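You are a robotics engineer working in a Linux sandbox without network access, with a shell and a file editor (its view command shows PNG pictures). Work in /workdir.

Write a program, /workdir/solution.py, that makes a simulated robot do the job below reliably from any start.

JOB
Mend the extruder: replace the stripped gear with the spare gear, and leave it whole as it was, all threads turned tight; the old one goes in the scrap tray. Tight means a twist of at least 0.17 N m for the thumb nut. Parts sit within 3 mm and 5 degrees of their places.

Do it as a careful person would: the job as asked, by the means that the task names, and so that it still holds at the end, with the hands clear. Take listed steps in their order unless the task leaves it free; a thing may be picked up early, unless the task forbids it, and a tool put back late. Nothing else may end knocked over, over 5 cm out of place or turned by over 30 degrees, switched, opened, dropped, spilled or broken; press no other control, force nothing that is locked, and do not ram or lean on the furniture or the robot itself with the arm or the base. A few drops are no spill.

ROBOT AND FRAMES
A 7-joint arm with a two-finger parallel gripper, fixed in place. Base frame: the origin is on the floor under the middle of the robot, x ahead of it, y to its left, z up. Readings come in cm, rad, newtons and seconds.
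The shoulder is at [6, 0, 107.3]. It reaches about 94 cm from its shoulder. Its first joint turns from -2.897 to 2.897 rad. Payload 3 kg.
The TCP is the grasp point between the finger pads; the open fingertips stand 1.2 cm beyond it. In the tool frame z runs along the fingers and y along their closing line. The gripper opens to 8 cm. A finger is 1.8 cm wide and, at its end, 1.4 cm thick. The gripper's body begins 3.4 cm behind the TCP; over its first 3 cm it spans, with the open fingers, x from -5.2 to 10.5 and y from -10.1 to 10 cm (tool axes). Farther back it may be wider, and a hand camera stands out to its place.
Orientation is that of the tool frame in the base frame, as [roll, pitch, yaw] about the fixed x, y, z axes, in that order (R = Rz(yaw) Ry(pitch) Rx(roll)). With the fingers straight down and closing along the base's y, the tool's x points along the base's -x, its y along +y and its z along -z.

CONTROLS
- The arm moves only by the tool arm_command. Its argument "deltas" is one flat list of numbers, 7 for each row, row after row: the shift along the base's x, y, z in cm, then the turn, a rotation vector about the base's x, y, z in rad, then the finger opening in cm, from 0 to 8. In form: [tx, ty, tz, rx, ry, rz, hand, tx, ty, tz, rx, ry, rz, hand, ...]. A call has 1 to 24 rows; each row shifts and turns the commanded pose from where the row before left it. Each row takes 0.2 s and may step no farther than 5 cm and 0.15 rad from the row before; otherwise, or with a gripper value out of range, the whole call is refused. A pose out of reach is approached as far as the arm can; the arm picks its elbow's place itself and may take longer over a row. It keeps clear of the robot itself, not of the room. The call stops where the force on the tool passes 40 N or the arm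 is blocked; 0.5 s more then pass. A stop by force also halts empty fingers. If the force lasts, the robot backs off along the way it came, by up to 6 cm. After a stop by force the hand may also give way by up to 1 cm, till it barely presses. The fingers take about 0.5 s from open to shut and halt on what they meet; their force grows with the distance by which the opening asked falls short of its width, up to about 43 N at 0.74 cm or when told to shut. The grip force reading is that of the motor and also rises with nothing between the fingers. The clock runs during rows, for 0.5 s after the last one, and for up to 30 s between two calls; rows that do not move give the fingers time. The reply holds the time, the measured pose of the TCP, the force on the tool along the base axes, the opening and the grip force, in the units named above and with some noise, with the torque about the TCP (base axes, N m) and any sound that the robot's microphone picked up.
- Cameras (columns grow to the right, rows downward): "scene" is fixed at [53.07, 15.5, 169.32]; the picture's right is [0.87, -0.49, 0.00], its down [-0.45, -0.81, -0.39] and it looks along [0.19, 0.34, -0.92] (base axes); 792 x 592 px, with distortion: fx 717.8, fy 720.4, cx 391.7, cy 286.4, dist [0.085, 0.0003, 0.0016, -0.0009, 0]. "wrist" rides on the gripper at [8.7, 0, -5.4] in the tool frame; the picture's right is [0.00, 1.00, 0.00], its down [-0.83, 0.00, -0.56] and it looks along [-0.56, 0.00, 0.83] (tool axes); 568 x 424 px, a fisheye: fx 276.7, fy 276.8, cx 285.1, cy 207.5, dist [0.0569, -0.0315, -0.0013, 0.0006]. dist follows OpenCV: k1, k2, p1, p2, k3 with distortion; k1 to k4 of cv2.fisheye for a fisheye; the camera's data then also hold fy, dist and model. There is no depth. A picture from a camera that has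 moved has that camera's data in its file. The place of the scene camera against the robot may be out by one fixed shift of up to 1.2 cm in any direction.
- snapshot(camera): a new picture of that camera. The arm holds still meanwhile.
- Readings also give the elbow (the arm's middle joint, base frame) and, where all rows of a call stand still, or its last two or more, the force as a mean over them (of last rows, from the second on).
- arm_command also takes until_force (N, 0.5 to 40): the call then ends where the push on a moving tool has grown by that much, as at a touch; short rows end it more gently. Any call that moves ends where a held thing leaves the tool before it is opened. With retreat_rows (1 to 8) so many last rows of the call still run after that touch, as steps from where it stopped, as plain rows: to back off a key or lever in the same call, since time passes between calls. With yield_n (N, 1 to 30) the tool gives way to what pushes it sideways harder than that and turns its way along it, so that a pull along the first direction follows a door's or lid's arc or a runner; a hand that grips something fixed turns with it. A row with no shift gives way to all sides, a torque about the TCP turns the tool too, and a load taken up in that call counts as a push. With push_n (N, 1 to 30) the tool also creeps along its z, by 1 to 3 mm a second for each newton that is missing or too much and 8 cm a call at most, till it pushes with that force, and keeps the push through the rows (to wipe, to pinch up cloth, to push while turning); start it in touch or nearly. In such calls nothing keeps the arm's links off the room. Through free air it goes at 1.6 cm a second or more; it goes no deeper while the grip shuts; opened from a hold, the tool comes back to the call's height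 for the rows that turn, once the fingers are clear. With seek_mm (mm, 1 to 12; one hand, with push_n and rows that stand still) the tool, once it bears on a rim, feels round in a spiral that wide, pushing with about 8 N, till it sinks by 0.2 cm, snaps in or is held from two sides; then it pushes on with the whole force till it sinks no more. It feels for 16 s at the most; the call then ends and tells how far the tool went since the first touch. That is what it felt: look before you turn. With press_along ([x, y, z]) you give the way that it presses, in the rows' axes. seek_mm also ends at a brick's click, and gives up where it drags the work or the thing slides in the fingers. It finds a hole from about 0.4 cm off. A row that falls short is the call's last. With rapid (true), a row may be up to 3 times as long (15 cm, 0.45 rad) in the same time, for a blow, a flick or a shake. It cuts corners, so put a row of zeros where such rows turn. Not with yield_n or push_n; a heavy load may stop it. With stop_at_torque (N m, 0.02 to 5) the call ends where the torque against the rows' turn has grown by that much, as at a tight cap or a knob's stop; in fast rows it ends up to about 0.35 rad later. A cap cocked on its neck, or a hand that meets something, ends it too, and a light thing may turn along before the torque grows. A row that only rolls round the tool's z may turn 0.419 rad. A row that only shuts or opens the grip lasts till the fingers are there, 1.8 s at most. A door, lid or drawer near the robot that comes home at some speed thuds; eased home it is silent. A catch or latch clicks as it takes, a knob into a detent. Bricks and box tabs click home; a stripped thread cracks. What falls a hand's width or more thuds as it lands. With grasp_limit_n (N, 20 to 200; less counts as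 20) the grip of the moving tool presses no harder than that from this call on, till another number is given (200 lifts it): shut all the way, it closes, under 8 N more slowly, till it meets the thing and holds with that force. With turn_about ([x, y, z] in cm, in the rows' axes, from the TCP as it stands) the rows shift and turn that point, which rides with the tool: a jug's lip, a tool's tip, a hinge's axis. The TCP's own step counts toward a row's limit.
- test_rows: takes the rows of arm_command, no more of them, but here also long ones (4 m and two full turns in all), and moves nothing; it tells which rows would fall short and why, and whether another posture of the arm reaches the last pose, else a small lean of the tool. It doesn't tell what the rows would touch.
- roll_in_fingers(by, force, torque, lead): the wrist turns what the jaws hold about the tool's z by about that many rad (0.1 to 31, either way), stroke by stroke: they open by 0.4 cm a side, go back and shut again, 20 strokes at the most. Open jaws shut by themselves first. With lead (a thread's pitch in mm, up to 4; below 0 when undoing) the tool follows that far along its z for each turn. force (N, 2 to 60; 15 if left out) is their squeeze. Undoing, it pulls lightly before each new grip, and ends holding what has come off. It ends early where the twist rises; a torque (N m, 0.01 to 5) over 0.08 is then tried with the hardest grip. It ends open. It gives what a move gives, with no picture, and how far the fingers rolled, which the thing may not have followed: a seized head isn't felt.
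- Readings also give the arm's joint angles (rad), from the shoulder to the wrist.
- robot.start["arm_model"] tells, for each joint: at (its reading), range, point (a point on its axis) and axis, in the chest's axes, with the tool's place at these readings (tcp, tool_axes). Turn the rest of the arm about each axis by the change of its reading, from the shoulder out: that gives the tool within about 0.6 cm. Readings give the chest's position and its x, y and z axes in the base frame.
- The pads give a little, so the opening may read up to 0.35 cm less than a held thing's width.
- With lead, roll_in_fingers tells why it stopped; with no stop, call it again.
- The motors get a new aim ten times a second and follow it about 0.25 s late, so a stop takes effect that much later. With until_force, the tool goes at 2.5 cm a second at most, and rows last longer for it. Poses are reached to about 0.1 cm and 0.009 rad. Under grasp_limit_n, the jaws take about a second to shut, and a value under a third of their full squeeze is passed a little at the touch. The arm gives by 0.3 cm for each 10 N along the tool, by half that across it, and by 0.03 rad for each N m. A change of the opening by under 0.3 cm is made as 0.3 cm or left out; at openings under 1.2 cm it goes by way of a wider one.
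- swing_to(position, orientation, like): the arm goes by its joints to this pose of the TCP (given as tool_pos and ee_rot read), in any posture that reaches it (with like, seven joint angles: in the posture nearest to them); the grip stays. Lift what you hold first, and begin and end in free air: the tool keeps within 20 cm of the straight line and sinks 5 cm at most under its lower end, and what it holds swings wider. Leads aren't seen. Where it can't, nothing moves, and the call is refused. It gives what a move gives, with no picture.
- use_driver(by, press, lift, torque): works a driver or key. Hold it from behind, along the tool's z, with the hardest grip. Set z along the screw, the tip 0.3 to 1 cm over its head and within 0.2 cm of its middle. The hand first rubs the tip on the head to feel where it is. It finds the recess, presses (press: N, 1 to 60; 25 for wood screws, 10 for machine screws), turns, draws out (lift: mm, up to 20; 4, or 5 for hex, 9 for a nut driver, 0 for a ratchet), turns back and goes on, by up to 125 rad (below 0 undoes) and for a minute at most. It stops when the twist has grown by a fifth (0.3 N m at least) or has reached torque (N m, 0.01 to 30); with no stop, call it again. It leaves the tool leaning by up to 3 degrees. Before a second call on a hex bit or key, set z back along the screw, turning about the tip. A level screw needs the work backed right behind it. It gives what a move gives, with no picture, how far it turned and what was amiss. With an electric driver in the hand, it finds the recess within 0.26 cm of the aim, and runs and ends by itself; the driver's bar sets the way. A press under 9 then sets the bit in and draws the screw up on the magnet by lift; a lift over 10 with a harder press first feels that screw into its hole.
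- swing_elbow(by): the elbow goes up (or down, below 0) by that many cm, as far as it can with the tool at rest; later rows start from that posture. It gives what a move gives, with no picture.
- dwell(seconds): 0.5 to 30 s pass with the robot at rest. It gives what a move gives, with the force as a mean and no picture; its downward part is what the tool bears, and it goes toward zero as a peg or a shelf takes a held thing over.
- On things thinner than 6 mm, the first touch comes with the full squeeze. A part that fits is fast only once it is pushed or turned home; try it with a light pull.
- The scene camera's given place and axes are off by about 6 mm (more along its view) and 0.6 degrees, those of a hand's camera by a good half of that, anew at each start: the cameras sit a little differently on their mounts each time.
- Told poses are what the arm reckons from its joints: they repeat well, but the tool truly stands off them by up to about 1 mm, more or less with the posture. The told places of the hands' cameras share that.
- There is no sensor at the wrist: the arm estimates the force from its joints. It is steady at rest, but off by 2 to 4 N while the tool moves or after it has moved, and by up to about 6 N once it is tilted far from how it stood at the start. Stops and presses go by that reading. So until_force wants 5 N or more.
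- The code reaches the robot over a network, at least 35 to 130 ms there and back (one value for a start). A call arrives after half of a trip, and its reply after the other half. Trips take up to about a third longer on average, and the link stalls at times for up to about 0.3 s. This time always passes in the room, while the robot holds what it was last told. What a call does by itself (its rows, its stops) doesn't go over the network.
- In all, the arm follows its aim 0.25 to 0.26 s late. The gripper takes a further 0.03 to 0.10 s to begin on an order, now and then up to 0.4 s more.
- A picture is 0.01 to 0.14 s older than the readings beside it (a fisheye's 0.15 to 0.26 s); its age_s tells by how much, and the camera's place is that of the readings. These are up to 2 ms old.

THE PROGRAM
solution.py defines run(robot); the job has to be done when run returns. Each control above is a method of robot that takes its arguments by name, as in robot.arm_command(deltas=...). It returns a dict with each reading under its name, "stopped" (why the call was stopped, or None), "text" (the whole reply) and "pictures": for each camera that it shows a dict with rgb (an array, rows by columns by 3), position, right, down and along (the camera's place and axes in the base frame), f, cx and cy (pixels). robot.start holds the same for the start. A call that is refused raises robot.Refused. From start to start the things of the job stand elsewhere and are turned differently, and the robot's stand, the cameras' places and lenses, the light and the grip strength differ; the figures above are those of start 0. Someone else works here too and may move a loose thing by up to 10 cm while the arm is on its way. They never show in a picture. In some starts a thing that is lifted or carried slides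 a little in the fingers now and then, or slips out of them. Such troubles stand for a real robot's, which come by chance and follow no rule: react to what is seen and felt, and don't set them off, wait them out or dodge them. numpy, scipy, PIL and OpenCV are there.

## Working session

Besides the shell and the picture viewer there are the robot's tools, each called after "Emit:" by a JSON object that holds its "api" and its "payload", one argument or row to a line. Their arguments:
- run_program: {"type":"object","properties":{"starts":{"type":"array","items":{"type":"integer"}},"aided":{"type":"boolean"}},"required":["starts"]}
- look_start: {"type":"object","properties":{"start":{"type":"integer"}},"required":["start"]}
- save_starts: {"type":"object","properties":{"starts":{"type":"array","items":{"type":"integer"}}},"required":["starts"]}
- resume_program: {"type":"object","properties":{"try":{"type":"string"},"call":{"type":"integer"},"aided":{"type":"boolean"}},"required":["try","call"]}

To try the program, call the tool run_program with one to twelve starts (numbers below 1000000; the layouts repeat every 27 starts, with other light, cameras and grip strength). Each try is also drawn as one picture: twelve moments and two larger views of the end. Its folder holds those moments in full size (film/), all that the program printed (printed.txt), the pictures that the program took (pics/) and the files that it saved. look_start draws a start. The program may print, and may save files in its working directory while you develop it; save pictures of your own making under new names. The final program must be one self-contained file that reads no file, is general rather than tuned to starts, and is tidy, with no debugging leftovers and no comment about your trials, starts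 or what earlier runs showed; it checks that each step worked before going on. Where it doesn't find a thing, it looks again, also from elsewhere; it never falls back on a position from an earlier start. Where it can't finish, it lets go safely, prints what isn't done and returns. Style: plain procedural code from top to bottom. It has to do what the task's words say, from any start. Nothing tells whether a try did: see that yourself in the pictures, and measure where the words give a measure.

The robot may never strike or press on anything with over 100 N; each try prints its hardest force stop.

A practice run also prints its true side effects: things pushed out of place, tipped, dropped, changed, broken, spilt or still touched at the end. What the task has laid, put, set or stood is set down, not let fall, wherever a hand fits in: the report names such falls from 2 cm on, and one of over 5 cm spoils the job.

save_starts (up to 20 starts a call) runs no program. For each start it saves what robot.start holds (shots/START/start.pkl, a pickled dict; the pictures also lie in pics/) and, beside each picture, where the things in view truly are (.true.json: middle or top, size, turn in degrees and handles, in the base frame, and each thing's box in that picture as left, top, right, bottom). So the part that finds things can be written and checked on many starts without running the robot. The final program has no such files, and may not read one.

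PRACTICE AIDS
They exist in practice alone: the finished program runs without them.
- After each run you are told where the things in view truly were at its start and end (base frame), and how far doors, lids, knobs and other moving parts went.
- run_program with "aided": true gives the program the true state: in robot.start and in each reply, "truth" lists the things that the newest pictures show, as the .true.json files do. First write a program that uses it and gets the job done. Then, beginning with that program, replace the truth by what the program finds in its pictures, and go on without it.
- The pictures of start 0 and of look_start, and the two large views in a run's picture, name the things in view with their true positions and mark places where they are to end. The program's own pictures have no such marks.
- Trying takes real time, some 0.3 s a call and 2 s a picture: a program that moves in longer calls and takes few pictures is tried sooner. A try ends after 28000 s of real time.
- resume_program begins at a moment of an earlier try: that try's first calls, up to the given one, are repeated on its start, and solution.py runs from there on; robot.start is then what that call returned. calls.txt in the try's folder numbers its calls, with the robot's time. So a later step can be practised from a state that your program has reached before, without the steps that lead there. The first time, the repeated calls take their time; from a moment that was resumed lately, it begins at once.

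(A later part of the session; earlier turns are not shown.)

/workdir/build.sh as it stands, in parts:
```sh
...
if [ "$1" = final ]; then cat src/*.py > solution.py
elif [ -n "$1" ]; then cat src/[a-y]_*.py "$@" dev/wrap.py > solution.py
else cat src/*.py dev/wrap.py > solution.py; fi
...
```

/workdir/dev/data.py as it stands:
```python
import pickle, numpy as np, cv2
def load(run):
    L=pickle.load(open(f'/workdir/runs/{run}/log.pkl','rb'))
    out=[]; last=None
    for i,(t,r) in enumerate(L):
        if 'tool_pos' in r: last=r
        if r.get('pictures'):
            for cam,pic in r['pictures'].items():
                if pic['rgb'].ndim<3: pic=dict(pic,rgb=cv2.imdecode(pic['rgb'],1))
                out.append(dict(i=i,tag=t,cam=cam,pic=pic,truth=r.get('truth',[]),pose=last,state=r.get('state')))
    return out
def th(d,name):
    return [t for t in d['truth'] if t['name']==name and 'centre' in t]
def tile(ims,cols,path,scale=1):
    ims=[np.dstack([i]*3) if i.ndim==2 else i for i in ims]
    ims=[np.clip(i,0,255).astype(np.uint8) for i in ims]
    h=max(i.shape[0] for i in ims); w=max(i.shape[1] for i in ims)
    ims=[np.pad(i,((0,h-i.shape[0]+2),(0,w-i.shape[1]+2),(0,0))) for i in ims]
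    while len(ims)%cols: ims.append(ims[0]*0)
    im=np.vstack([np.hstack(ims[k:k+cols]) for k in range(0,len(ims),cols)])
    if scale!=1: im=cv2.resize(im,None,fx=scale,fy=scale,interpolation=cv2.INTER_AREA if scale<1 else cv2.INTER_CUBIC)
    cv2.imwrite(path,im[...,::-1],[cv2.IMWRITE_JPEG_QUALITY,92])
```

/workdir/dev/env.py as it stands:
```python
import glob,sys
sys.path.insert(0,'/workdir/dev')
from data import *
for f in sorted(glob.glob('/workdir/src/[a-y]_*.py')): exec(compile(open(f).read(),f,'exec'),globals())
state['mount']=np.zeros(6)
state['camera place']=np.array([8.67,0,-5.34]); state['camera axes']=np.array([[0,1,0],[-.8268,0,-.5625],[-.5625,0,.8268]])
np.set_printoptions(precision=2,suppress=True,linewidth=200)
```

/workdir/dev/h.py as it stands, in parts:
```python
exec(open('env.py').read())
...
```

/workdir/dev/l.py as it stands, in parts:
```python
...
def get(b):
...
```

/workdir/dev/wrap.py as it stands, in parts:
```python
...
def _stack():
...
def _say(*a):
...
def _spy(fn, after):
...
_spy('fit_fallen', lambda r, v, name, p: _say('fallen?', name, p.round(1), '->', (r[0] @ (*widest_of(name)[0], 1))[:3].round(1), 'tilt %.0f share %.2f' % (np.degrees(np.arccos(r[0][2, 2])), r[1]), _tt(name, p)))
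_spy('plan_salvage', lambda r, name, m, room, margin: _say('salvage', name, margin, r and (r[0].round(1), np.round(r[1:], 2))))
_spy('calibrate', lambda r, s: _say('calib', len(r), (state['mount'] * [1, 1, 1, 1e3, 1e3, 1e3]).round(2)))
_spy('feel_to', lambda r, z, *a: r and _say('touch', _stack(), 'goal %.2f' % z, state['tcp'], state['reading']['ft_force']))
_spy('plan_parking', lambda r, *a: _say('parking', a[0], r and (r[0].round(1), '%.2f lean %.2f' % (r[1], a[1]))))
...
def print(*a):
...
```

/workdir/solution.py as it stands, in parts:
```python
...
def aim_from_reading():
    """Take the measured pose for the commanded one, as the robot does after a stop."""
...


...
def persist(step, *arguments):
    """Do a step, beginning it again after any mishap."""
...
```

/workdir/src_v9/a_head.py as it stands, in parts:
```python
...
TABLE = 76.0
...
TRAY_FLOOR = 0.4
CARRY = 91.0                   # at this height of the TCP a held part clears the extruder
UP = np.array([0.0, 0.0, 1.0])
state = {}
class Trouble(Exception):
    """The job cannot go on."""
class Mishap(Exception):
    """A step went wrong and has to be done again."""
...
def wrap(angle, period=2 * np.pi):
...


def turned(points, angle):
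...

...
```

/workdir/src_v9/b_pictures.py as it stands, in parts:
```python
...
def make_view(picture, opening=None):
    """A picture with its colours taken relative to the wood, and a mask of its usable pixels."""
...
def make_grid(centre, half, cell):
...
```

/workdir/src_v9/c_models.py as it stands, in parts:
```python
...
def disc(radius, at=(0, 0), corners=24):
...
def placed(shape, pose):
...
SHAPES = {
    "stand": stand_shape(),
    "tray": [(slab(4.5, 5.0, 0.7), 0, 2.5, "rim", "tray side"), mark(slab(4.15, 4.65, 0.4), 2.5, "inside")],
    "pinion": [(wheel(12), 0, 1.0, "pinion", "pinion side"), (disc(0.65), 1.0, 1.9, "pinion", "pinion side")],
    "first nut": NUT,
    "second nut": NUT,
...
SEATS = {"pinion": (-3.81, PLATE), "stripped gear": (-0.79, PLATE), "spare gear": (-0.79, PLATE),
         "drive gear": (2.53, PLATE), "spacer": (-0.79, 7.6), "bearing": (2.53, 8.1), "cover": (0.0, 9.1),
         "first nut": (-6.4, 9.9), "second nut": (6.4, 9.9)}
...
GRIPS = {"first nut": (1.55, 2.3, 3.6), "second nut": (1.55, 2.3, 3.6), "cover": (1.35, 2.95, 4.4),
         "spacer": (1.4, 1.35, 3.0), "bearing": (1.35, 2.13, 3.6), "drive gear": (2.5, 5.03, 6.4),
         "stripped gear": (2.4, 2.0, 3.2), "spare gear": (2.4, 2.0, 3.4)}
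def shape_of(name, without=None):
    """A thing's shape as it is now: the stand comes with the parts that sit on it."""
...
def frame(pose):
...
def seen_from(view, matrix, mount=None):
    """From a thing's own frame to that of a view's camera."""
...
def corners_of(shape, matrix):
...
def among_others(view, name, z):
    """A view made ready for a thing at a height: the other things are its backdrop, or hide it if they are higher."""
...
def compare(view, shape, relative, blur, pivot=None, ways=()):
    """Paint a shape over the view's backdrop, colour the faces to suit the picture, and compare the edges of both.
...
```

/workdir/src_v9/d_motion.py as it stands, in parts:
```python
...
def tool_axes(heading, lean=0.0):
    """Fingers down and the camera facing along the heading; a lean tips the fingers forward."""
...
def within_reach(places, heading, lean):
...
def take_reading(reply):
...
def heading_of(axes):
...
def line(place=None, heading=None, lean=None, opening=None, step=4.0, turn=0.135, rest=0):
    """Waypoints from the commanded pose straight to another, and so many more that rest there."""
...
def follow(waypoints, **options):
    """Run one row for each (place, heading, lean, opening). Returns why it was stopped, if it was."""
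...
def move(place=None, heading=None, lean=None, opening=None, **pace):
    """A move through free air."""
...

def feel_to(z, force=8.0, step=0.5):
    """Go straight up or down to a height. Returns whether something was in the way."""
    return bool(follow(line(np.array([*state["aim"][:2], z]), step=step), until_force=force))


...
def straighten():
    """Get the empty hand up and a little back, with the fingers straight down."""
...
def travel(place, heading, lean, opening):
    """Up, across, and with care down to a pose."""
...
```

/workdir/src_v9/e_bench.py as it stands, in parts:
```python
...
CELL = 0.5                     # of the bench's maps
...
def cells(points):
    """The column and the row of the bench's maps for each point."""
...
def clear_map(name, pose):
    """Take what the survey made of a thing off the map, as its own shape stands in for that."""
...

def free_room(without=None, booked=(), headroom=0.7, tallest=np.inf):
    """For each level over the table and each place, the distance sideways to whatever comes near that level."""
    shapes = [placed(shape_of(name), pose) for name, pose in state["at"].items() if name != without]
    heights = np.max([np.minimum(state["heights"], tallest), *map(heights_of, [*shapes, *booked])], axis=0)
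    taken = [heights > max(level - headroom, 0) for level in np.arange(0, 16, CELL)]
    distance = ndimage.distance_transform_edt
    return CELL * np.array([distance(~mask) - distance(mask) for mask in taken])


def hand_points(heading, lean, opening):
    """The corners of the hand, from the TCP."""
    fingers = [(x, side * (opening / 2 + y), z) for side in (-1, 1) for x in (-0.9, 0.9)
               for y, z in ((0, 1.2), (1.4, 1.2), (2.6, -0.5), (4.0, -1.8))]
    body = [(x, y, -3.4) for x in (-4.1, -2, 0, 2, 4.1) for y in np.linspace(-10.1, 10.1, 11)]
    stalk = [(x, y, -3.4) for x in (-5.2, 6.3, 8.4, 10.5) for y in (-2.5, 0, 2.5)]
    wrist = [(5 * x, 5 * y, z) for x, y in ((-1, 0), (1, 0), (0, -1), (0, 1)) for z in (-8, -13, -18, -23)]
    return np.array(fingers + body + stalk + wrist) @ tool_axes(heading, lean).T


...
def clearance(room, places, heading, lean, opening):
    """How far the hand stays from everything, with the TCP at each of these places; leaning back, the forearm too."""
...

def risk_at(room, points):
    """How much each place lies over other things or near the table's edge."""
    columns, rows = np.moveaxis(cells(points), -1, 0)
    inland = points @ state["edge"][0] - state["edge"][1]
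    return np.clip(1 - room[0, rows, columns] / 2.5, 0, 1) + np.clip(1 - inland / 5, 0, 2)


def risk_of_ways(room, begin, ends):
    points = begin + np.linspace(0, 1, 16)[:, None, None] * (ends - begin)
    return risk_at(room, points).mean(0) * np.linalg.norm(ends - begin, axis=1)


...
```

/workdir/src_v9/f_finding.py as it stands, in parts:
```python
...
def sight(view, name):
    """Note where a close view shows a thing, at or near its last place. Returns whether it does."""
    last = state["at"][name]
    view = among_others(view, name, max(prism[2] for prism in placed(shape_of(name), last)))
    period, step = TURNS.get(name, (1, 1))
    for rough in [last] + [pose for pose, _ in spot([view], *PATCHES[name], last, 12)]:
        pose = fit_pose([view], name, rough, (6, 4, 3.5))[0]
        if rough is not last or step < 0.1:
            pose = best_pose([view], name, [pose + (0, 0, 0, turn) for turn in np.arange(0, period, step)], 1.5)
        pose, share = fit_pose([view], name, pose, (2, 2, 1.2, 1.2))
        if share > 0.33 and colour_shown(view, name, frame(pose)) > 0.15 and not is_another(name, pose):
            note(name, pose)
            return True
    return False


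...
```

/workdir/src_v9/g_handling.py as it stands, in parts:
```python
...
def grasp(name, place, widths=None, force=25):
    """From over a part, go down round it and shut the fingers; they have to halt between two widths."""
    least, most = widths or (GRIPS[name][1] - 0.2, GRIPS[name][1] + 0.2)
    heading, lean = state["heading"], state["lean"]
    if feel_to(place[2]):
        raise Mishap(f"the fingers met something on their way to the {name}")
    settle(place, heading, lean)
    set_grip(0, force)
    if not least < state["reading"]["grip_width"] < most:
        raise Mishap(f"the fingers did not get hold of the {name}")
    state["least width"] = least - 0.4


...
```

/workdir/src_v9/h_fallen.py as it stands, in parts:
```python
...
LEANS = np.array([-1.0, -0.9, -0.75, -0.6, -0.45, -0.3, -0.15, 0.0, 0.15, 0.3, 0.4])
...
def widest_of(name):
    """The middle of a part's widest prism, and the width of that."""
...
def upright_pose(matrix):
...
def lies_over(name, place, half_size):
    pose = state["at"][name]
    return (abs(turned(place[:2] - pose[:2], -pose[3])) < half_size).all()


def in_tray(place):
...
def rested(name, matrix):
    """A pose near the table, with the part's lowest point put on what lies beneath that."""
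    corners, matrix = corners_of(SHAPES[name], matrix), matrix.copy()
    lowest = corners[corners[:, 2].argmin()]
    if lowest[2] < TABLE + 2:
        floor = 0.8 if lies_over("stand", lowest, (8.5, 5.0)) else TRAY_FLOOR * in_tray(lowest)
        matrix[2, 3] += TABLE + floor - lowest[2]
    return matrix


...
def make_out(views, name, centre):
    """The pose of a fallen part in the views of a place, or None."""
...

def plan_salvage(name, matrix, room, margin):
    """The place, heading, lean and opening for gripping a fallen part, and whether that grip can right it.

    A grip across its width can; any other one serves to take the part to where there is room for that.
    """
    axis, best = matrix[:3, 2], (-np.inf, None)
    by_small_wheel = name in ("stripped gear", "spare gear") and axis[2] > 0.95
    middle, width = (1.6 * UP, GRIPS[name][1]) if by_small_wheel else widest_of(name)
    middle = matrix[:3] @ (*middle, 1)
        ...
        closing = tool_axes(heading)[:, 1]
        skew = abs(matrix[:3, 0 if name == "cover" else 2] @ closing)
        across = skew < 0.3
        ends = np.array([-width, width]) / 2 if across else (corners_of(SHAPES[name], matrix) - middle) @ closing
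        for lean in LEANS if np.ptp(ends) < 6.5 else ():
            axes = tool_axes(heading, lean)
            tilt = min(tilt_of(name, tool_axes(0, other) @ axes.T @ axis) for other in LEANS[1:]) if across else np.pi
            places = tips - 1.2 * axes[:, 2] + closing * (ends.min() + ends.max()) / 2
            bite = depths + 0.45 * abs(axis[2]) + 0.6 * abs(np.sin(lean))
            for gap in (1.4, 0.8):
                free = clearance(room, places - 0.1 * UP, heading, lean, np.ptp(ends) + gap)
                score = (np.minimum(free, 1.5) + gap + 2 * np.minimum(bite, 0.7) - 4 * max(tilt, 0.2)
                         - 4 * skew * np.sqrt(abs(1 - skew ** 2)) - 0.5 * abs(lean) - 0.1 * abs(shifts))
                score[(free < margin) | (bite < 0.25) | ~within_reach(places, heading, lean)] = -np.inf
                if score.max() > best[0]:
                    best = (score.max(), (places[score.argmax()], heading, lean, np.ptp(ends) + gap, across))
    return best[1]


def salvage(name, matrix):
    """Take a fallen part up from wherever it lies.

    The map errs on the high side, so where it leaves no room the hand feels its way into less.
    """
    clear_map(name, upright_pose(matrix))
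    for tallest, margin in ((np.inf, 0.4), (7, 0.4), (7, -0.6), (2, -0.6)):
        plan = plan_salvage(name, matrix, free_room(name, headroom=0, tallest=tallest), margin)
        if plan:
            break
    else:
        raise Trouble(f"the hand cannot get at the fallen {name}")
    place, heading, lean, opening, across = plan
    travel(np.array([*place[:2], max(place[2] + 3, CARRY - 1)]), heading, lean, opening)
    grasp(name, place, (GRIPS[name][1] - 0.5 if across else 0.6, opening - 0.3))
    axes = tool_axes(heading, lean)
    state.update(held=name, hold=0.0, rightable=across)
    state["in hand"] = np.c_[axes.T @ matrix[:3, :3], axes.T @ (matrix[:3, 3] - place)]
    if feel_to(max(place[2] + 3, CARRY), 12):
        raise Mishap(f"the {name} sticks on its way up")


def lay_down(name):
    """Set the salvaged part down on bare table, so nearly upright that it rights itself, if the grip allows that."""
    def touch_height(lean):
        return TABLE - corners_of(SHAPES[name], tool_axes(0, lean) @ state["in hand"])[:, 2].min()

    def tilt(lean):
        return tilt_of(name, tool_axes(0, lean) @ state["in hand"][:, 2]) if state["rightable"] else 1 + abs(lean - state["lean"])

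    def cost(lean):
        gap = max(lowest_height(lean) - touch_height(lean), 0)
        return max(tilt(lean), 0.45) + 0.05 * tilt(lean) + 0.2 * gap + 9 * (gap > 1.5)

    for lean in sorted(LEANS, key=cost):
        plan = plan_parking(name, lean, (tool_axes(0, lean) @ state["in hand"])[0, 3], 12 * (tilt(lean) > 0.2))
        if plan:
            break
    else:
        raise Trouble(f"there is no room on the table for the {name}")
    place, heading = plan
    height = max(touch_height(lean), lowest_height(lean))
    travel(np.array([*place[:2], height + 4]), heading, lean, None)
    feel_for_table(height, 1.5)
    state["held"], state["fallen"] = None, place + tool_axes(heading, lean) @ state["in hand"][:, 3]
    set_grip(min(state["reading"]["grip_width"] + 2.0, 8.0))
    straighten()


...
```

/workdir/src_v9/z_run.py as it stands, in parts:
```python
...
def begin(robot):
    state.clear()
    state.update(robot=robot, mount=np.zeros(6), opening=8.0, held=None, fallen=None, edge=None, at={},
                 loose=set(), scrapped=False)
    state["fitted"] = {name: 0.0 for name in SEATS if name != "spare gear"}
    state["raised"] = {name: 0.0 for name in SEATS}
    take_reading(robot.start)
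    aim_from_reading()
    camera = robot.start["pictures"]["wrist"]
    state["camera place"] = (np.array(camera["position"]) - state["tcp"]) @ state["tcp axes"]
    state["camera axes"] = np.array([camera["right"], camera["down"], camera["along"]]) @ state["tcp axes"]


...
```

View /tmp/a.jpg

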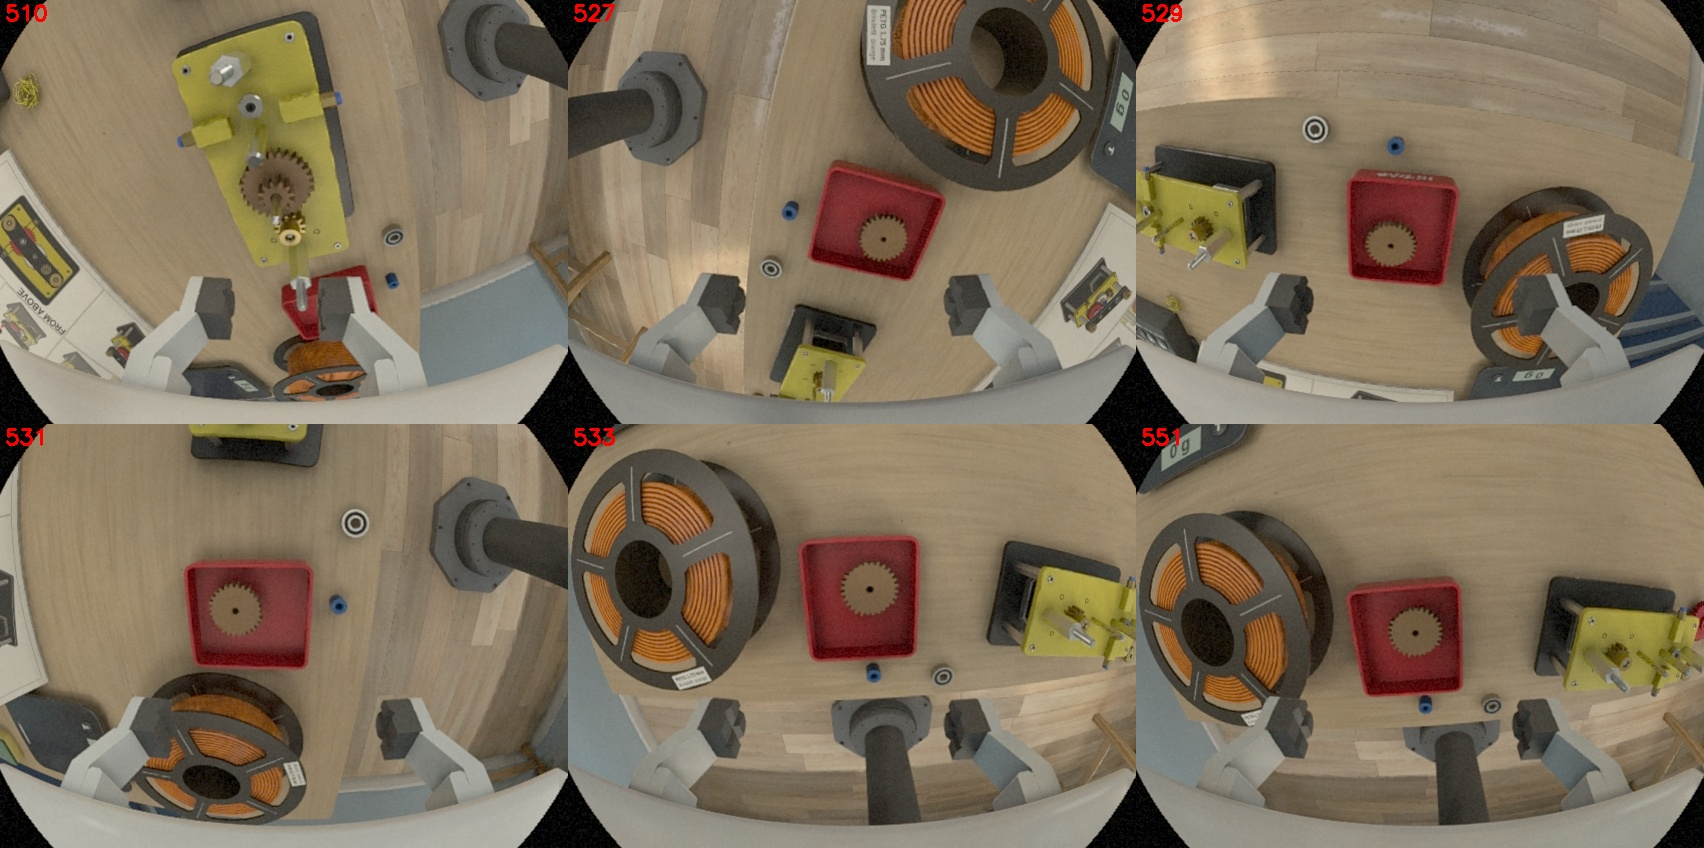

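```bash
cd /workdir/dev; export OMP_NUM_THREADS=1 OPENBLAS_NUM_THREADS=1; cat l.py; cat > t30.py <<'E'
from env import *
import pickle,re,glob,os
out=[]
for run in sorted(glob.glob('/workdir/runs/02[67]_*'))+sorted(glob.glob('/workdir/runs/018_*')):
    if not os.path.exists(run+'/log.pkl'): continue
    L=pickle.load(open(run+'/log.pkl','rb')); n=0
    for line_ in open(run+'/trace.txt'):
        m=re.match(r'(\d+) \d+s sight cover OK z (\d+) share \S+ \[(.*?)\] err .* yaw (\S+) tilt (\S+)',line_)
        if not m or n>=6: continue
        n+=1
        c=int(m[1]); r=L[c][1]; pose=np.array(m[3].split(),float); err=float(m[4])
        state.update(r['state']); state['reading']=L[c-1][1]; take_reading(L[c-1][1])
        p=dict(r['pictures']['wrist']); p['rgb']=cv2.imdecode(p['rgb'],1)
        v=make_view(p,L[c-1][1]['grip_width']); v['hand']=np.array([*state['tcp'],heading_of(state['tcp axes'])])
        v=among_others(v,'cover',77)
        if abs(err)>90: pose[3]+=np.pi
        s=[compare(v,SHAPES['cover'],seen_from(v,frame(pose+(0,0,0,t))),1.5)[0] for t in (0,np.pi)]
        out.append((s[0]-s[1],os.path.basename(run),c,m[2],m[5]))
out.sort(); print(len(out)); print(out[:8]); print(np.percentile([o[0] for o in out],[10,50,90]))
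E
time python3 t30.py
```

```text
exec(open('h.py').read())
import copy
cv2.setNumThreads(1)
import os; B=pickle.load(open(os.environ.get('SETS','/tmp/all.pkl'),'rb'))
def get(b):
    state.update(copy.deepcopy(b['state'])); state.update(b['map']); state['at'].pop(b['name'],0)
    return [make_view(dict(p,rgb=cv2.imdecode(p['rgb'],1)),8) for p in b['pics']]
def crop(v,c,h=34,k=2):
    x,y=np.clip(project(v,c),h,(567-h,423-h)).astype(int)
    return cv2.resize((255*(v['rgb'][y-h:y+h,x-h:x+h]/255.)**.7).astype(np.uint8),None,fx=k,fy=k,interpolation=cv2.INTER_CUBIC)
80
[(np.float32(0.0008032918), '026_start154', 757, '83', '0.0'), (np.float32(0.00096565485), '027_start242', 920, '83', '0.0'), (np.float32(0.0011759996), '026_start154', 751, '83', '0.0'), (np.float32(0.0013232827), '018_start113', 154, '83', '0.0'), (np.float32(0.0014840364), '027_start238', 517, '83', '0.0'), (np.float32(0.0015892386), '027_start238', 155, '83', '0.0'), (np.float32(0.0016875267), '026_start139', 229, '83', '0.0'), (np.float32(0.0018015504), '027_start240', 529, '83', '0.0')]
[0.   0.01 0.04]
real	0m9.026s
user	0m7.752s
sys	0m0.943s
```

```bash
cd /workdir/dev; export OMP_NUM_THREADS=1 OPENBLAS_NUM_THREADS=1; sed -i "s/^out.sort.*/out.sort()\nfor z in ('91','83'): print(z,np.percentile([o[0] for o in out if o[3]==z],[0,10,50,90]).round(4).tolist())/" t30.py; python3 t30.py; sed "s/^out=\[\]/out=[]; SHAPES['cover']=SHAPES['cover']+[mark(disc(r,(x,0)),0.8,'window') for x,r in ((-0.79,.27),(2.53,.37),(-6.4,.37),(6.4,.37))]/" t30.py > /tmp/t30b.py; cp /tmp/t30b.py t30b.py; python3 t30b.py
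```

```text
91 [0.0029, 0.0036, 0.0118, 0.0409]
83 [0.0008, 0.0015, 0.0029, 0.0262]
91 [0.0043, 0.0056, 0.0101, 0.0202]
83 [0.002, 0.0036, 0.0071, 0.0187]
```

```bash
cd /workdir; cat dev/mk2.py; grep -l "open(" dev/e*.py; for r in runs/027_*; do grep -E -A2 'salvage [a-z ]+ -0.6 \(' $r/trace.txt | grep -E 'salvage [a-z ]+ -0.6 \(|touch|>>|parking' | sed -E 's/array\(//g; s/  +/ /g' | cut -c1-90 | head -4 | sed "s/^/${r: -3} /"; done; grep -c snapshot runs/027_start224/calls.txt; sed -n '224,229p' runs/027_start224/calls.txt
```

```text
# collect look_round sets of runs with truth -> /tmp/sets.pkl
exec(open('h.py').read())
import re
RN={v:k for k,v in NM.items()}; RN['second nut']='thumb nut'
B=[]
for run in sys.argv[2:]:
    tr=open(f'/workdir/runs/{run}/trace.txt').read()
    L=pickle.load(open(f'/workdir/runs/{run}/log.pkl','rb'))
    D=load(run); first=[d for d in D if 'get_to_know' in d['tag']][-10:]
    st=[d for d in D if '/find' in d['tag']][0]['state']; state.update(st); state['at']=dict(st['at'])
    map_bench([make_view(d['pic'],8) for d in first],st['at']['stand']); MAP=dict(grid=state['grid'],heights=state['heights'])
    seen=set()
    for m in re.finditer(r'^(\d+) \d+s fallen\? (\D+) \[',tr,re.M):
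        i=int(m[1]); n=m[2]
        if i in seen: continue
        seen.add(i)
        P=[r for t,r in L[:i+1] if r.get('pictures') and 'look_round' in t][-4:]
        st=P[0]['state']; T={}
        for r in P:
            for q in r.get('truth',[]):
                if 'centre' in q: T[q['name'],tuple(q['centre'])]=q
        C=[q for (k,_),q in T.items() if k==RN[n]]
        if 'nut' in n:
            other='second nut' if n=='first nut' else 'first nut'; state.update(st)
            o=seat_of(other)[:2] if other in st['fitted'] else st['at'].get(other,seat_of(other))[:2]
            C=[q for q in sorted(C,key=lambda q:-np.linalg.norm(q['centre'][:2]-o)) if np.linalg.norm(q['centre'][:2]-o)>1.5]
        B.append(dict(run=run,i=i,name=n,at=np.array(st['fallen']),pics=[r['pictures']['wrist'] for r in P],state=st,map=MAP,true=C[0] if C else None,all=list(T.values())))
pickle.dump(B,open(sys.argv[1],'wb')); print(len(B))
for k,b in enumerate(B): print(k,b['run'][9:],b['i'],b['name'],b['true'] and (b['true']['centre'],b['true']['tilt']),end=' | ')
dev/env.py
224 168 386s salvage cover -0.6 ([55.4, 43.5, 77.9]), [1.57, 0.4 , 4.4 , 1. ]))
224 176 413s touch retrieve/salvage/grasp goal 77.87 [55.38 43.47 78.34] [0.9, -0.2, 0.5]
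224 176 413s >> Trying again: the fingers met something on their way to the cover.
224 188 438s salvage cover -0.6 ([55.4, 43.5, 77.9]), [1.57, 0.4 , 4.4 , 1. ]))
234 745 1350s salvage cover -0.6 ([50.9, 45. , 77.7]), [ 3.53, -0.6 , 4.4 , 1. ]))
234 752 1376s touch retrieve/salvage/grasp goal 77.74 [50.81 45.01 78.39] [0.8, 0.2, 1.2]
234 752 1376s >> Trying again: the fingers met something on their way to the cover.
234 765 1404s salvage cover -0.6 ([50.9, 45. , 77.8]), [ 3.53, -0.6 , 4.4 , 1. ]))
242 341 802s salvage spacer -0.6 ([48.2, 58.1, 77.6]), [0.39, 0.4 , 2.2 , 1. ]))
242 350 823s touch retrieve/salvage/grasp goal 77.58 [48.23 58.25 78.28] [-0.1, -0.2, -0.5]
242 350 823s >> Trying again: the fingers met something on their way to the spacer.
65
224 534.8 s arm_command
225 535.0 s snapshot
226 538.6 s arm_command
227 538.8 s snapshot
228 539.8 s arm_command
229 549.4 s arm_command
```

```bash
cd /workdir; python3 - <<'E'
import re
def sub(f,a,b):
    s=open(f).read(); assert s.count(a)==1,(f,a,s.count(a)); open(f,'w').write(s.replace(a,b))
# motion
sub('src/d_motion.py','''def feel_to(z, force=8.0, step=0.5):
    """Go straight up or down to a height. Returns whether something was in the way."""
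    return bool(follow(line(np.array([*state["aim"][:2], z]), step=step), until_force=force))
''','''def feel_way(place, force=8.0, step=0.5):
    """Go straight to a place. Returns whether something was in the way."""
    return bool(follow(line(place, step=step), until_force=force))


def feel_to(z, *manner):
    return feel_way(np.array([*state["aim"][:2], z]), *manner)
''')
sub('src/g_handling.py','''    if feel_to(place[2]):
        raise Mishap(f"the fingers met''','''    if feel_way(place):
        raise Mishap(f"the fingers met''')
# bench
sub('src/e_bench.py','''def free_room(without=None, booked=(), headroom=0.7, tallest=np.inf):
    """For each level over the table and each place, the distance sideways to whatever comes near that level."""
    shapes = [placed(shape_of(name), pose) for name, pose in state["at"].items() if name != without]
    heights = np.max([np.minimum(state["heights"], tallest), *map(heights_of, [*shapes, *booked])], axis=0)
    taken = [heights > max(level - headroom, 0) for level in np.arange(0, 16, CELL)]
''','''def free_room(without=None, booked=(), headroom=0.7, tallest=np.inf, eaves=0.0):
    """For each level over the table and each place, the distance sideways to whatever comes near that level.

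    Up to the height of the eaves, the space under the stand's plate counts as free.
    """
    def heights_of_all(shapes):
        return np.max([np.minimum(state["heights"], tallest), *map(heights_of, shapes)], axis=0)

    shapes = [placed(shape_of(name), pose) for name, pose in state["at"].items() if name != without] + list(booked)
    upper = heights_of_all(shapes)
    lower = heights_of_all([[prism for prism in shape if prism[1] < TABLE + eaves] for shape in shapes])
    taken = [(lower if level < eaves else upper) > max(level - headroom, 0) for level in np.arange(0, 16, CELL)]
''')
sub('src/e_bench.py','''for y, z in ((0, 1.2), (1.4, 1.2), (2.6, -0.5), (4.0, -1.8))]''','''for y, z in ((0, 1.2), (0.7, 1.2), (1.4, 1.2), (2.0, 0.35), (2.6, -0.5), (3.3, -1.15), (4.0, -1.8))]''')
sub('src/e_bench.py','"""The corners of the hand, from the TCP."""','"""Points on the outside of the hand, from the TCP."""')
sub('src/e_bench.py','''def risk_at(room, points):
    """How much each place lies over other things or near the table's edge."""
    columns, rows = np.moveaxis(cells(points), -1, 0)
    inland = points @ state["edge"][0] - state["edge"][1]
    return np.clip(1 - room[0, rows, columns] / 2.5, 0, 1) + np.clip(1 - inland / 5, 0, 2)


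def risk_of_ways(room, begin, ends):
    points = begin + np.linspace(0, 1, 16)[:, None, None] * (ends - begin)
    return risk_at(room, points).mean(0) * np.linalg.norm(ends - begin, axis=1)
''','''def risk_at(room, points, berth=2.5):
    """How much each place lies near other things or near the table's edge."""
    columns, rows = np.moveaxis(cells(points), -1, 0)
    inland = points @ state["edge"][0] - state["edge"][1]
    return np.clip(1 - room[0, rows, columns] / berth, 0, 1) + np.clip(1 - inland / 5, 0, 2)


def risk_of_ways(room, begin, ends, berth=2.5):
    points = begin + np.linspace(0, 1, 16)[:, None, None] * (ends - begin)
    return risk_at(room, points, berth).mean(0) * np.linalg.norm(ends - begin, axis=1)
''')
sub('src/f_finding.py','''        if rough is not last or step < 0.1:''','''        if rough is not last or step < 0.1 or state["fallen"] is not None:''')
# fallen
sub('src/h_fallen.py','''    pose = state["at"][name]
    return (abs(turned(place[:2] - pose[:2], -pose[3])) < half_size).all()''','''    pose = state["at"].get(name)
    return pose is not None and (abs(turned(place[:2] - pose[:2], -pose[3])) < half_size).all()''')
sub('src/h_fallen.py','''    lowest = corners[corners[:, 2].argmin()]
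    if lowest[2] < TABLE + 2:
        floor = 0.8 if lies_over("stand", lowest, (8.5, 5.0)) else TRAY_FLOOR * in_tray(lowest)
        matrix[2, 3] += TABLE + floor - lowest[2]
''','''    lowest = corners[:, 2].min()
    foot = corners[corners[:, 2] < lowest + 0.2].mean(0)
    if lowest < TABLE + 2:
        raised = lies_over("stand", foot, (8.5, 5.0)) or lies_over("cover", foot, (7.6, 1.5))
        matrix[2, 3] += TABLE + (0.8 if raised else TRAY_FLOOR * in_tray(foot)) - lowest
''')
sub('src/h_fallen.py','def plan_salvage(name, matrix, room, margin):','def plan_salvage(name, matrix, room, margin, run_up):')
sub('src/h_fallen.py','''            bite = depths + 0.45 * abs(axis[2]) + 0.6 * abs(np.sin(lean))
''','''            bite = depths + 0.45 * abs(axis[2]) + 0.6 * abs(np.sin(lean))
            fitting = (bite >= 0.25) & within_reach(places, heading, lean) & within_reach(places - run_up * axes[:, 2], heading, lean)
            for old_place, old_axes in state["tried grips"]:
                fitting &= (np.linalg.norm(places - old_place, axis=1) > 2) | (np.trace(axes.T @ old_axes) < 2.9)
''')
sub('src/h_fallen.py','score[(free < margin) | (bite < 0.25) | ~within_reach(places, heading, lean)] = -np.inf','score[(free < margin) | ~fitting] = -np.inf')
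s=open('src/h_fallen.py').read()
a=s.index('def salvage(name, matrix):'); b=s.index('def lay_down(name):')
s=s[:a]+'''def rake(name, matrix, room):
    """Press the shut fingers on a part, and draw it out into the open. Returns whether the hand had room for that."""
    top = np.array([*(matrix[:2] @ (*widest_of(name)[0], 1)), corners_of(SHAPES[name], matrix)[:, 2].max()])
    ways = disc(6.0)
    way = np.array([*ways[risk_of_ways(room, top[:2], top[:2] + ways, 10).argmin()], 0])
    for lean in sorted(LEANS, key=abs):
        for heading in np.arctan2(way[1], way[0]) + np.pi / 8 * np.array(sorted(range(-7, 9), key=abs)):
            place = top - np.array([(0.9 * np.sign(lean), 0, 1.2)]) @ tool_axes(heading, lean).T + np.outer((0, 0.5, 1), way)
            if within_reach(place, heading, lean).all() and clearance(room, place, heading, lean, 0).min() > 0.4:
                travel(place[0] + 1.5 * UP, heading, lean, 0.0)
                feel_to(place[0, 2] - 0.5, 5, 0.13)
                move(state["aim"] - 0.15 * UP)
                feel_way(state["aim"] + way, 20)
                state["fallen"] = top + way
                straighten()
                return True
    return False


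def salvage(name, matrix):
    """Take a fallen part up from wherever it lies, or rake it out from there.

    The map errs on the high side, so where it leaves no room the hand feels its way into less.
    To get under the stand's plate, the fingers take a run-up along their own length.
    """
    clear_map(name, upright_pose(matrix))
    for tallest, margin, run_up in ((np.inf, 0.4, 0), (7, 0.4, 0), (7, 0.2, 4), (7, -0.3, 4), (2, -0.6, 0)):
        room = free_room(name, headroom=0, tallest=tallest, eaves=run_up)
        if margin == -0.3 and abs(matrix[2, 2]) > 0.8 and rake(name, matrix, free_room(name, headroom=0, tallest=tallest)):
            return
        plan = plan_salvage(name, matrix, room, margin, run_up)
        if plan:
            break
    else:
        raise Trouble(f"the hand cannot get at the fallen {name}")
    place, heading, lean, opening, across = plan
    axes = tool_axes(heading, lean)
    outside = place - run_up * axes[:, 2]
    state["tried grips"].append((place, axes))
    travel(outside + (not run_up) * 3 * UP, heading, lean, opening)
    grasp(name, place, (GRIPS[name][1] - 0.5 if across else 0.6, opening - 0.3))
    state.update(held=name, hold=0.0, rightable=across)
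    state["tried grips"], state["in hand"] = [], np.c_[axes.T @ matrix[:3, :3], axes.T @ (matrix[:3, 3] - place)]
    if feel_way(outside, 12) or feel_to(max(place[2] + 3, CARRY), 12):
        raise Mishap(f"the {name} sticks on its way up")


'''+s[b:]
open('src/h_fallen.py','w').write(s)
sub('src/z_run.py','''    state["raised"] = {name: 0.0 for name in SEATS}
''','''    state["raised"] = {name: 0.0 for name in SEATS}
    state["tried grips"] = []
''')
sub('dev/wrap.py',"lambda r, name, m, room, margin: _say('salvage', name, margin,","lambda r, name, m, room, margin, up: _say('salvage', name, margin, up,")
sub('dev/wrap.py',"_spy('feel_to', lambda r, z, *a: r and _say('touch', _stack(), 'goal %.2f' % z,","_spy('rake', lambda r, *a: _say('salvage rake', r))\n_spy('feel_way', lambda r, z, *a: r and _say('touch', _stack(), 'goal %.2f' % z[2],")
E
cd dev; cat > /tmp/fail.sh <<'E'
python3 mk2.py /tmp/s27.pkl 027_start224 027_start229 027_start230 027_start233 027_start234 027_start236 027_start242
E
export OMP_NUM_THREADS=1 OPENBLAS_NUM_THREADS=1; bash /tmp/fail.sh | tr '|' '\n' | grep -E '224 168|229 |230 285|233 534|234 745|236 846|242 341'; cat h.py | head -20
```

```text
 1 224 168 cover ([53.5, 49.9, 76.4], 180) 
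 12 229 104 first nut ([58.4, 41.5, 78.1], 90) 
 17 230 285 spacer ([52.7, 57.1, 77.5], 90) 
 30 233 534 stripped gear None 
 61 234 745 cover ([57.6, 45.8, 76.4], 0) 
 87 236 846 spacer ([64.6, 48.0, 77.5], 0) 
 88 242 341 spacer ([48.6, 58.3, 76.6], 90) 
exec(open('env.py').read())
import time
NM={'thumb nut':'first nut','gear cover':'cover','axle spacer':'spacer','thrust bearing':'bearing','drive gear':'drive gear','stripped gear':'stripped gear','spare gear':'spare gear','scrap tray':'tray','extruder stand':'stand'}
def overlay(v,shape,M,k=2,m=10):
    rel=seen_from(v,M); px=lens(v,corners_of(shape,rel)); lo=np.clip(px.min(0)-m,0,(560,416)).astype(int); w=(*lo,*np.clip(px.max(0)+m,lo+8,(568,424)).astype(int))
    c=paint(v,shape,rel,w,k)
    im=cv2.resize((255*(v['rgb'][w[1]:w[3],w[0]:w[2]]/255.)**.7).astype(np.uint8),None,fx=k,fy=k,interpolation=cv2.INTER_CUBIC)
    e=(c!=np.roll(c,1,0))|(c!=np.roll(c,1,1)); im[e]=im[e]//2+np.uint8([0,127,127]); return im
def tpose(t): return np.array([*t['centre'][:2],t['foot_top_z'][0],np.radians(t['yaw'])])
def restore(d):
    state.update(d['state']); v=make_view(d['pic'],d['pose']['grip_width']); v['hand']=np.array([*state['tcp'],heading_of(state['tcp axes'])]); return v
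```

```bash
cd /workdir/dev; export OMP_NUM_THREADS=1 OPENBLAS_NUM_THREADS=1; cat > t31.py <<'E'
exec(open('l.py').read())
# dry run of salvage
_ps=plan_salvage
def plan_salvage(n,m,room,mg,up):
    t0=time.time(); r=_ps(n,m,room,mg,up); print('   ',mg,up,r and (r[0].round(1),np.round(r[1:],2)),'%.1fs'%(time.time()-t0)); return r
def travel(p,h,l,o): print('   travel',p,'%.2f %.2f %.1f'%(h,l,o),'local',turned(p[:2]-s[:2],-s[3])); raise Mishap()
for k in map(int,sys.argv[1:]):
    b=B[k]; t=b['true']; n=b['name']; V=get(b); state['fitted'].pop(n,0); state['held']=None; s=state['at']['stand']
    state.update(aim=np.array([*b['at'][:2],91.]),heading=1.,lean=0.,opening=8.); state['tried grips']=[]
    M=make_out(V,n,b['at']); print(k,b['run'],n,t and (t['centre'],t['tilt']),(M@(*widest_of(n)[0],1))[:3],'tilt %.0f'%np.degrees(np.arccos(M[2,2])),'local',turned(M[:2,3]-s[:2],-s[3]))
    for _ in range(2):
        try: salvage(n,M)
        except Mishap: pass
        except Trouble as e: print('   ',e); break
E
SETS=/tmp/s27.pkl python3 t31.py 1 12 17 30 61 87 88
```

```text
1 027_start224 cover ([53.5, 49.9, 76.4], 180) [53.54 49.89 76.46] tilt 2 local [-0.33 -7.82]
    0.4 0 None 0.2s
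    0.4 0 None 0.1s
    0.2 4 None 0.1s
   travel [54.04 49.96 79.83] 0.13 0.30 0.0 local [-0.22 -7.32]
    0.4 0 None 0.2s
    0.4 0 None 0.2s
    0.2 4 None 0.2s
   travel [54.04 49.96 79.83] 0.13 0.30 0.0 local [-0.22 -7.32]
12 027_start229 first nut ([58.4, 41.5, 78.1], 90) [58.79 41.76 77.62] tilt 163 local [-6.5  -0.73]
    0.4 0 None 0.5s
    0.4 0 None 0.5s
    0.2 4 None 0.5s
    -0.3 4 None 0.5s
    -0.6 0 None 0.4s
    the hand cannot get at the fallen first nut
17 027_start230 spacer ([52.7, 57.1, 77.5], 90) [52.7  56.95 77.69] tilt 92 local [-0.49 -3.38]
    0.4 0 None 0.4s
    0.4 0 None 0.4s
    0.2 4 (array([52.2, 56.5, 78.8]), array([ 3.8 , -0.6 ,  3.33,  0.  ])) 0.4s
   travel [50.37 55.17 82.08] 3.80 -0.60 3.3 local [ 0.01 -6.89]
    0.4 0 None 0.4s
    0.4 0 None 0.4s
    0.2 4 (array([51.8, 56.6, 78.6]), array([ 3.53, -0.9 ,  3.38,  0.  ])) 0.4s
   travel [48.93 55.4  81.12] 3.53 -0.90 3.4 local [-1.01 -7.93]
30 027_start233 stripped gear None [51.38 63.05 77.92] tilt 179 local [-20.2   -0.02]
    0.4 0 (array([51.4, 62.6, 78.9]), array([1.57, 0.4 , 4.98, 1.  ])) 0.4s
   travel [51.38 62.58 81.93] 1.57 0.40 5.0 local [-19.82  -0.31]
    0.4 0 (array([51.1, 62.3, 79. ]), array([ 4.32, -0.75,  5.58,  1.  ])) 0.4s
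   travel [51.07 62.29 82.  ] 4.32 -0.75 5.6 local [-19.8   -0.73]
61 027_start234 cover ([57.6, 45.8, 76.4], 0) [57.65 45.83 76.46] tilt 2 local [-0.23 -8.06]
    0.4 0 (array([50.9, 45. , 77.7]), array([ 3.53, -0.6 ,  3.8 ,  1.  ])) 0.1s
   travel [50.85 45.   80.74] 3.53 -0.60 3.8 local [-7.08 -8.2 ]
    0.4 0 None 0.2s
    0.4 0 None 0.2s
    0.2 4 None 0.1s
   travel [57.46 46.3  79.83] -4.32 0.30 0.0 local [-0.38 -7.59]
87 027_start236 spacer ([64.6, 48.0, 77.5], 0) [64.5  47.85 77.57] tilt 6 local [13.18  3.88]
    0.4 0 (array([64.5, 47.7, 78.6]), array([1.7 , 0.15, 2.8 , 1.  ])) 0.5s
   travel [64.53 47.67 81.56] 1.70 0.15 2.8 local [13.29  3.87]
    0.4 0 (array([64.6, 47.7, 78.6]), array([2.09, 0.15, 2.8 , 1.  ])) 0.4s
   travel [64.59 47.69 81.56] 2.09 0.15 2.8 local [13.29  3.94]
88 027_start242 spacer ([48.6, 58.3, 76.6], 90) [48.62 58.32 76.57] tilt 90 local [-16.07   1.71]
    0.4 0 None 0.4s
    0.4 0 None 0.4s
    0.2 4 None 0.4s
    -0.3 4 None 0.4s
    -0.6 0 (array([49.1, 58.4, 77.6]), array([3.27, 0.4 , 2.2 , 1.  ])) 0.4s
   travel [49.09 58.38 80.58] 3.27 0.40 2.2 local [-16.22   1.51]
    0.4 0 None 0.4s
    0.4 0 None 0.4s
    0.2 4 None 0.4s
    -0.3 4 None 0.4s
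    -0.6 0 (array([48.2, 58.1, 77.6]), array([0.52, 0.4 , 2.2 , 1.  ])) 0.4s
   travel [48.22 58.08 80.58] 0.52 0.40 2.2 local [-16.9   0.9]
```

```bash
cd /workdir/dev; export OMP_NUM_THREADS=1 OPENBLAS_NUM_THREADS=1; cat > mkres.py <<'E'
# mkres.py sets.pkl k...: dev/res.py = overrides run() to go on from look_round set k (resume at its call)
import sys,pickle,zlib,base64,os
B=pickle.load(open(sys.argv[1],'rb')); S={}
for k in map(int,sys.argv[2:]):
    b=B[k]; L=pickle.load(open(f"/workdir/runs/{b['run']}/log.pkl",'rb'))
    st=dict(b['state']); st['heights']=b['map']['heights'].astype('float16'); st['centre']=b['map']['grid'].mean((0,1))
    S[round(L[b['i']][1]['time_s'])]=(b['name'],st); print(b['run'],b['i'],b['name'],L[b['i']][1]['time_s'])
open('res.py','w').write('''

def run(robot):
    import pickle, zlib, base64
    S = pickle.loads(zlib.decompress(base64.b64decode(%r)))
    name, st = S[min(S, key=lambda t: abs(t - robot.start["time_s"]))]
    state.update(st); state.update(robot=robot, grid=make_grid(st["centre"], 50, CELL), heights=st["heights"].astype(float))
    state["tried grips"] = []
    take_reading(robot.start); aim_from_reading(); state["opening"] = 8.0
    for other, pose in state["at"].items(): clear_map(other, pose)
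    try:
        persist(bring, name, park)
        print("ready")
    except Trouble as trouble:
        print(f"Giving up: {trouble}")
''' % base64.b64encode(zlib.compress(pickle.dumps(S))))
E
python3 mkres.py /tmp/s27.pkl 1 12 17 30 61 87 88; cd ..; cat src/*.py dev/res.py dev/wrap.py > solution.py; python3 -m py_compile solution.py; grep -n -A6 'def make_grid' src/b_pictures.py
```

```text
027_start224 168 cover 385.5
027_start229 104 first nut 229.7
027_start230 285 spacer 622.7
027_start233 534 stripped gear 1114.1
027_start234 745 cover 1350.2
027_start236 846 spacer 1568.6
027_start242 341 spacer 801.8
103:def make_grid(centre, half, cell):
104-    steps = np.arange(-round(half / cell), round(half / cell) + 1) * cell
105-    return np.dstack(np.meshgrid(centre[0] + steps, centre[1] + steps))
106-
107-
108-def mean_within(values, stencil):
109-    return cv2.filter2D(values, -1, (stencil / stencil.sum()).astype(np.float32), borderType=cv2.BORDER_CONSTANT)
```

Emit:
{"api": "resume_program", "payload": {
  "try": "027_start224",
  "call": 168,
  "aided": true
}}

```text
start 224: the program ran to its end; ended at 1016 s after 235 calls; force stops 0; side effects: none; picture: runs/028_start224/film.png
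truly, at the start (base frame, cm): extruder stand middle [61.1, 52.4, 81.5], turned -69.0 degrees; motor pinion middle [59.7, 55.9, 82.5], turned -69.0 degrees; spare gear middle [71.6, 38.1, 77.0], turned -30.0 degrees; drive gear middle [62.0, 50.0, 82.8], turned -69.0 degrees; axle spacer middle [60.8, 53.1, 84.3], turned -69.0 degrees; thrust bearing middle [62.0, 50.0, 84.5], turned -69.0 degrees; gear cover middle [61.1, 52.4, 85.5], turned -69.0 degrees; thumb nut middle [58.8, 58.4, 86.6], turned -69.0 degrees; thumb nut middle [63.3, 46.4, 86.6], turned -69.0 degrees; stripped gear middle [60.8, 53.1, 82.6], turned -69.0 degrees; scrap tray top [39.6, 59.4, 76.4], turned -45.0 degrees; scrap tray middle [39.6, 59.4, 77.2], turned -45.0 degrees; orange filament spool middle [31.1, 73.6, 79.1], turned -30.0 degrees
truly, at the end (base frame, cm): extruder stand middle [61.0, 52.3, 81.5], turned -70.0 degrees; motor pinion middle [59.7, 55.9, 82.5], turned -70.0 degrees; spare gear middle [71.6, 38.1, 77.0], turned -30.0 degrees; drive gear middle [61.9, 49.9, 82.8], turned -70.0 degrees; axle spacer middle [60.7, 53.1, 84.3], turned -70.0 degrees; thrust bearing middle [61.9, 49.9, 84.5], turned -70.0 degrees; gear cover middle [50.2, 46.9, 77.5], turned -70.0 degrees; thumb nut middle [48.8, 62.4, 76.7], turned -132.0 degrees; thumb nut middle [66.4, 36.9, 76.7], turned -15.0 degrees; stripped gear middle [60.7, 53.1, 82.6], turned -70.0 degrees; scrap tray top [39.6, 59.4, 76.4], turned -45.0 degrees; scrap tray middle [39.6, 59.4, 77.2], turned -45.0 degrees; orange filament spool middle [31.1, 73.6, 79.1], turned -30.0 degrees; extruder leaflet middle [72.1, 75.3, 89.3], turned -45.0 degrees; tangled failed print middle [76.7, 47.1, 76.7], turned -45.0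 degrees; kitchen scale tare button middle [44.4, 84.8, 77.9], slid to -0.0 (shut 0.0, open 0.2)
truly, parts that move: kitchen scale tare button slides from 0 (shut) to 2 (open) mm: -0 at the start, -0 to -0 on the way, -0 at the end; bed down button slides from 0 (shut) to 2 (open) mm: -0 at the start, -0 to -0 on the way, -0 at the end; bed up button slides from 0 (shut) to 2 (open) mm: -0 at the start, -0 to -0 on the way, -0 at the end; motors free button slides from 0 (shut) to 2 (open) mm: -0 at the start, -0 to -0 on the way, -0 at the end; fan dial turns from -60 (shut) to 60 (open) degrees: -60 at the start, -60 to -60 on the way, -60 at the end; home button slides from 0 (shut) to 2 (open) mm: -0 at the start, -0 to -0 on the way, -0 at the end; stop button slides from 0 (shut) to 2 (open) mm: -0 at the start, -0 to -0 on the way, -0 at the end; heat button slides from 0 (shut) to 2 (open) mm: -0 at the start, -0 to -0 on the way, -0 at the end
Trying again: the cover slipped from the fingers.
Trying again: the cover slipped from the fingers.
Giving up: the cover fell and was not found
real 543 cpu 218 sim 1015 calls 236
```

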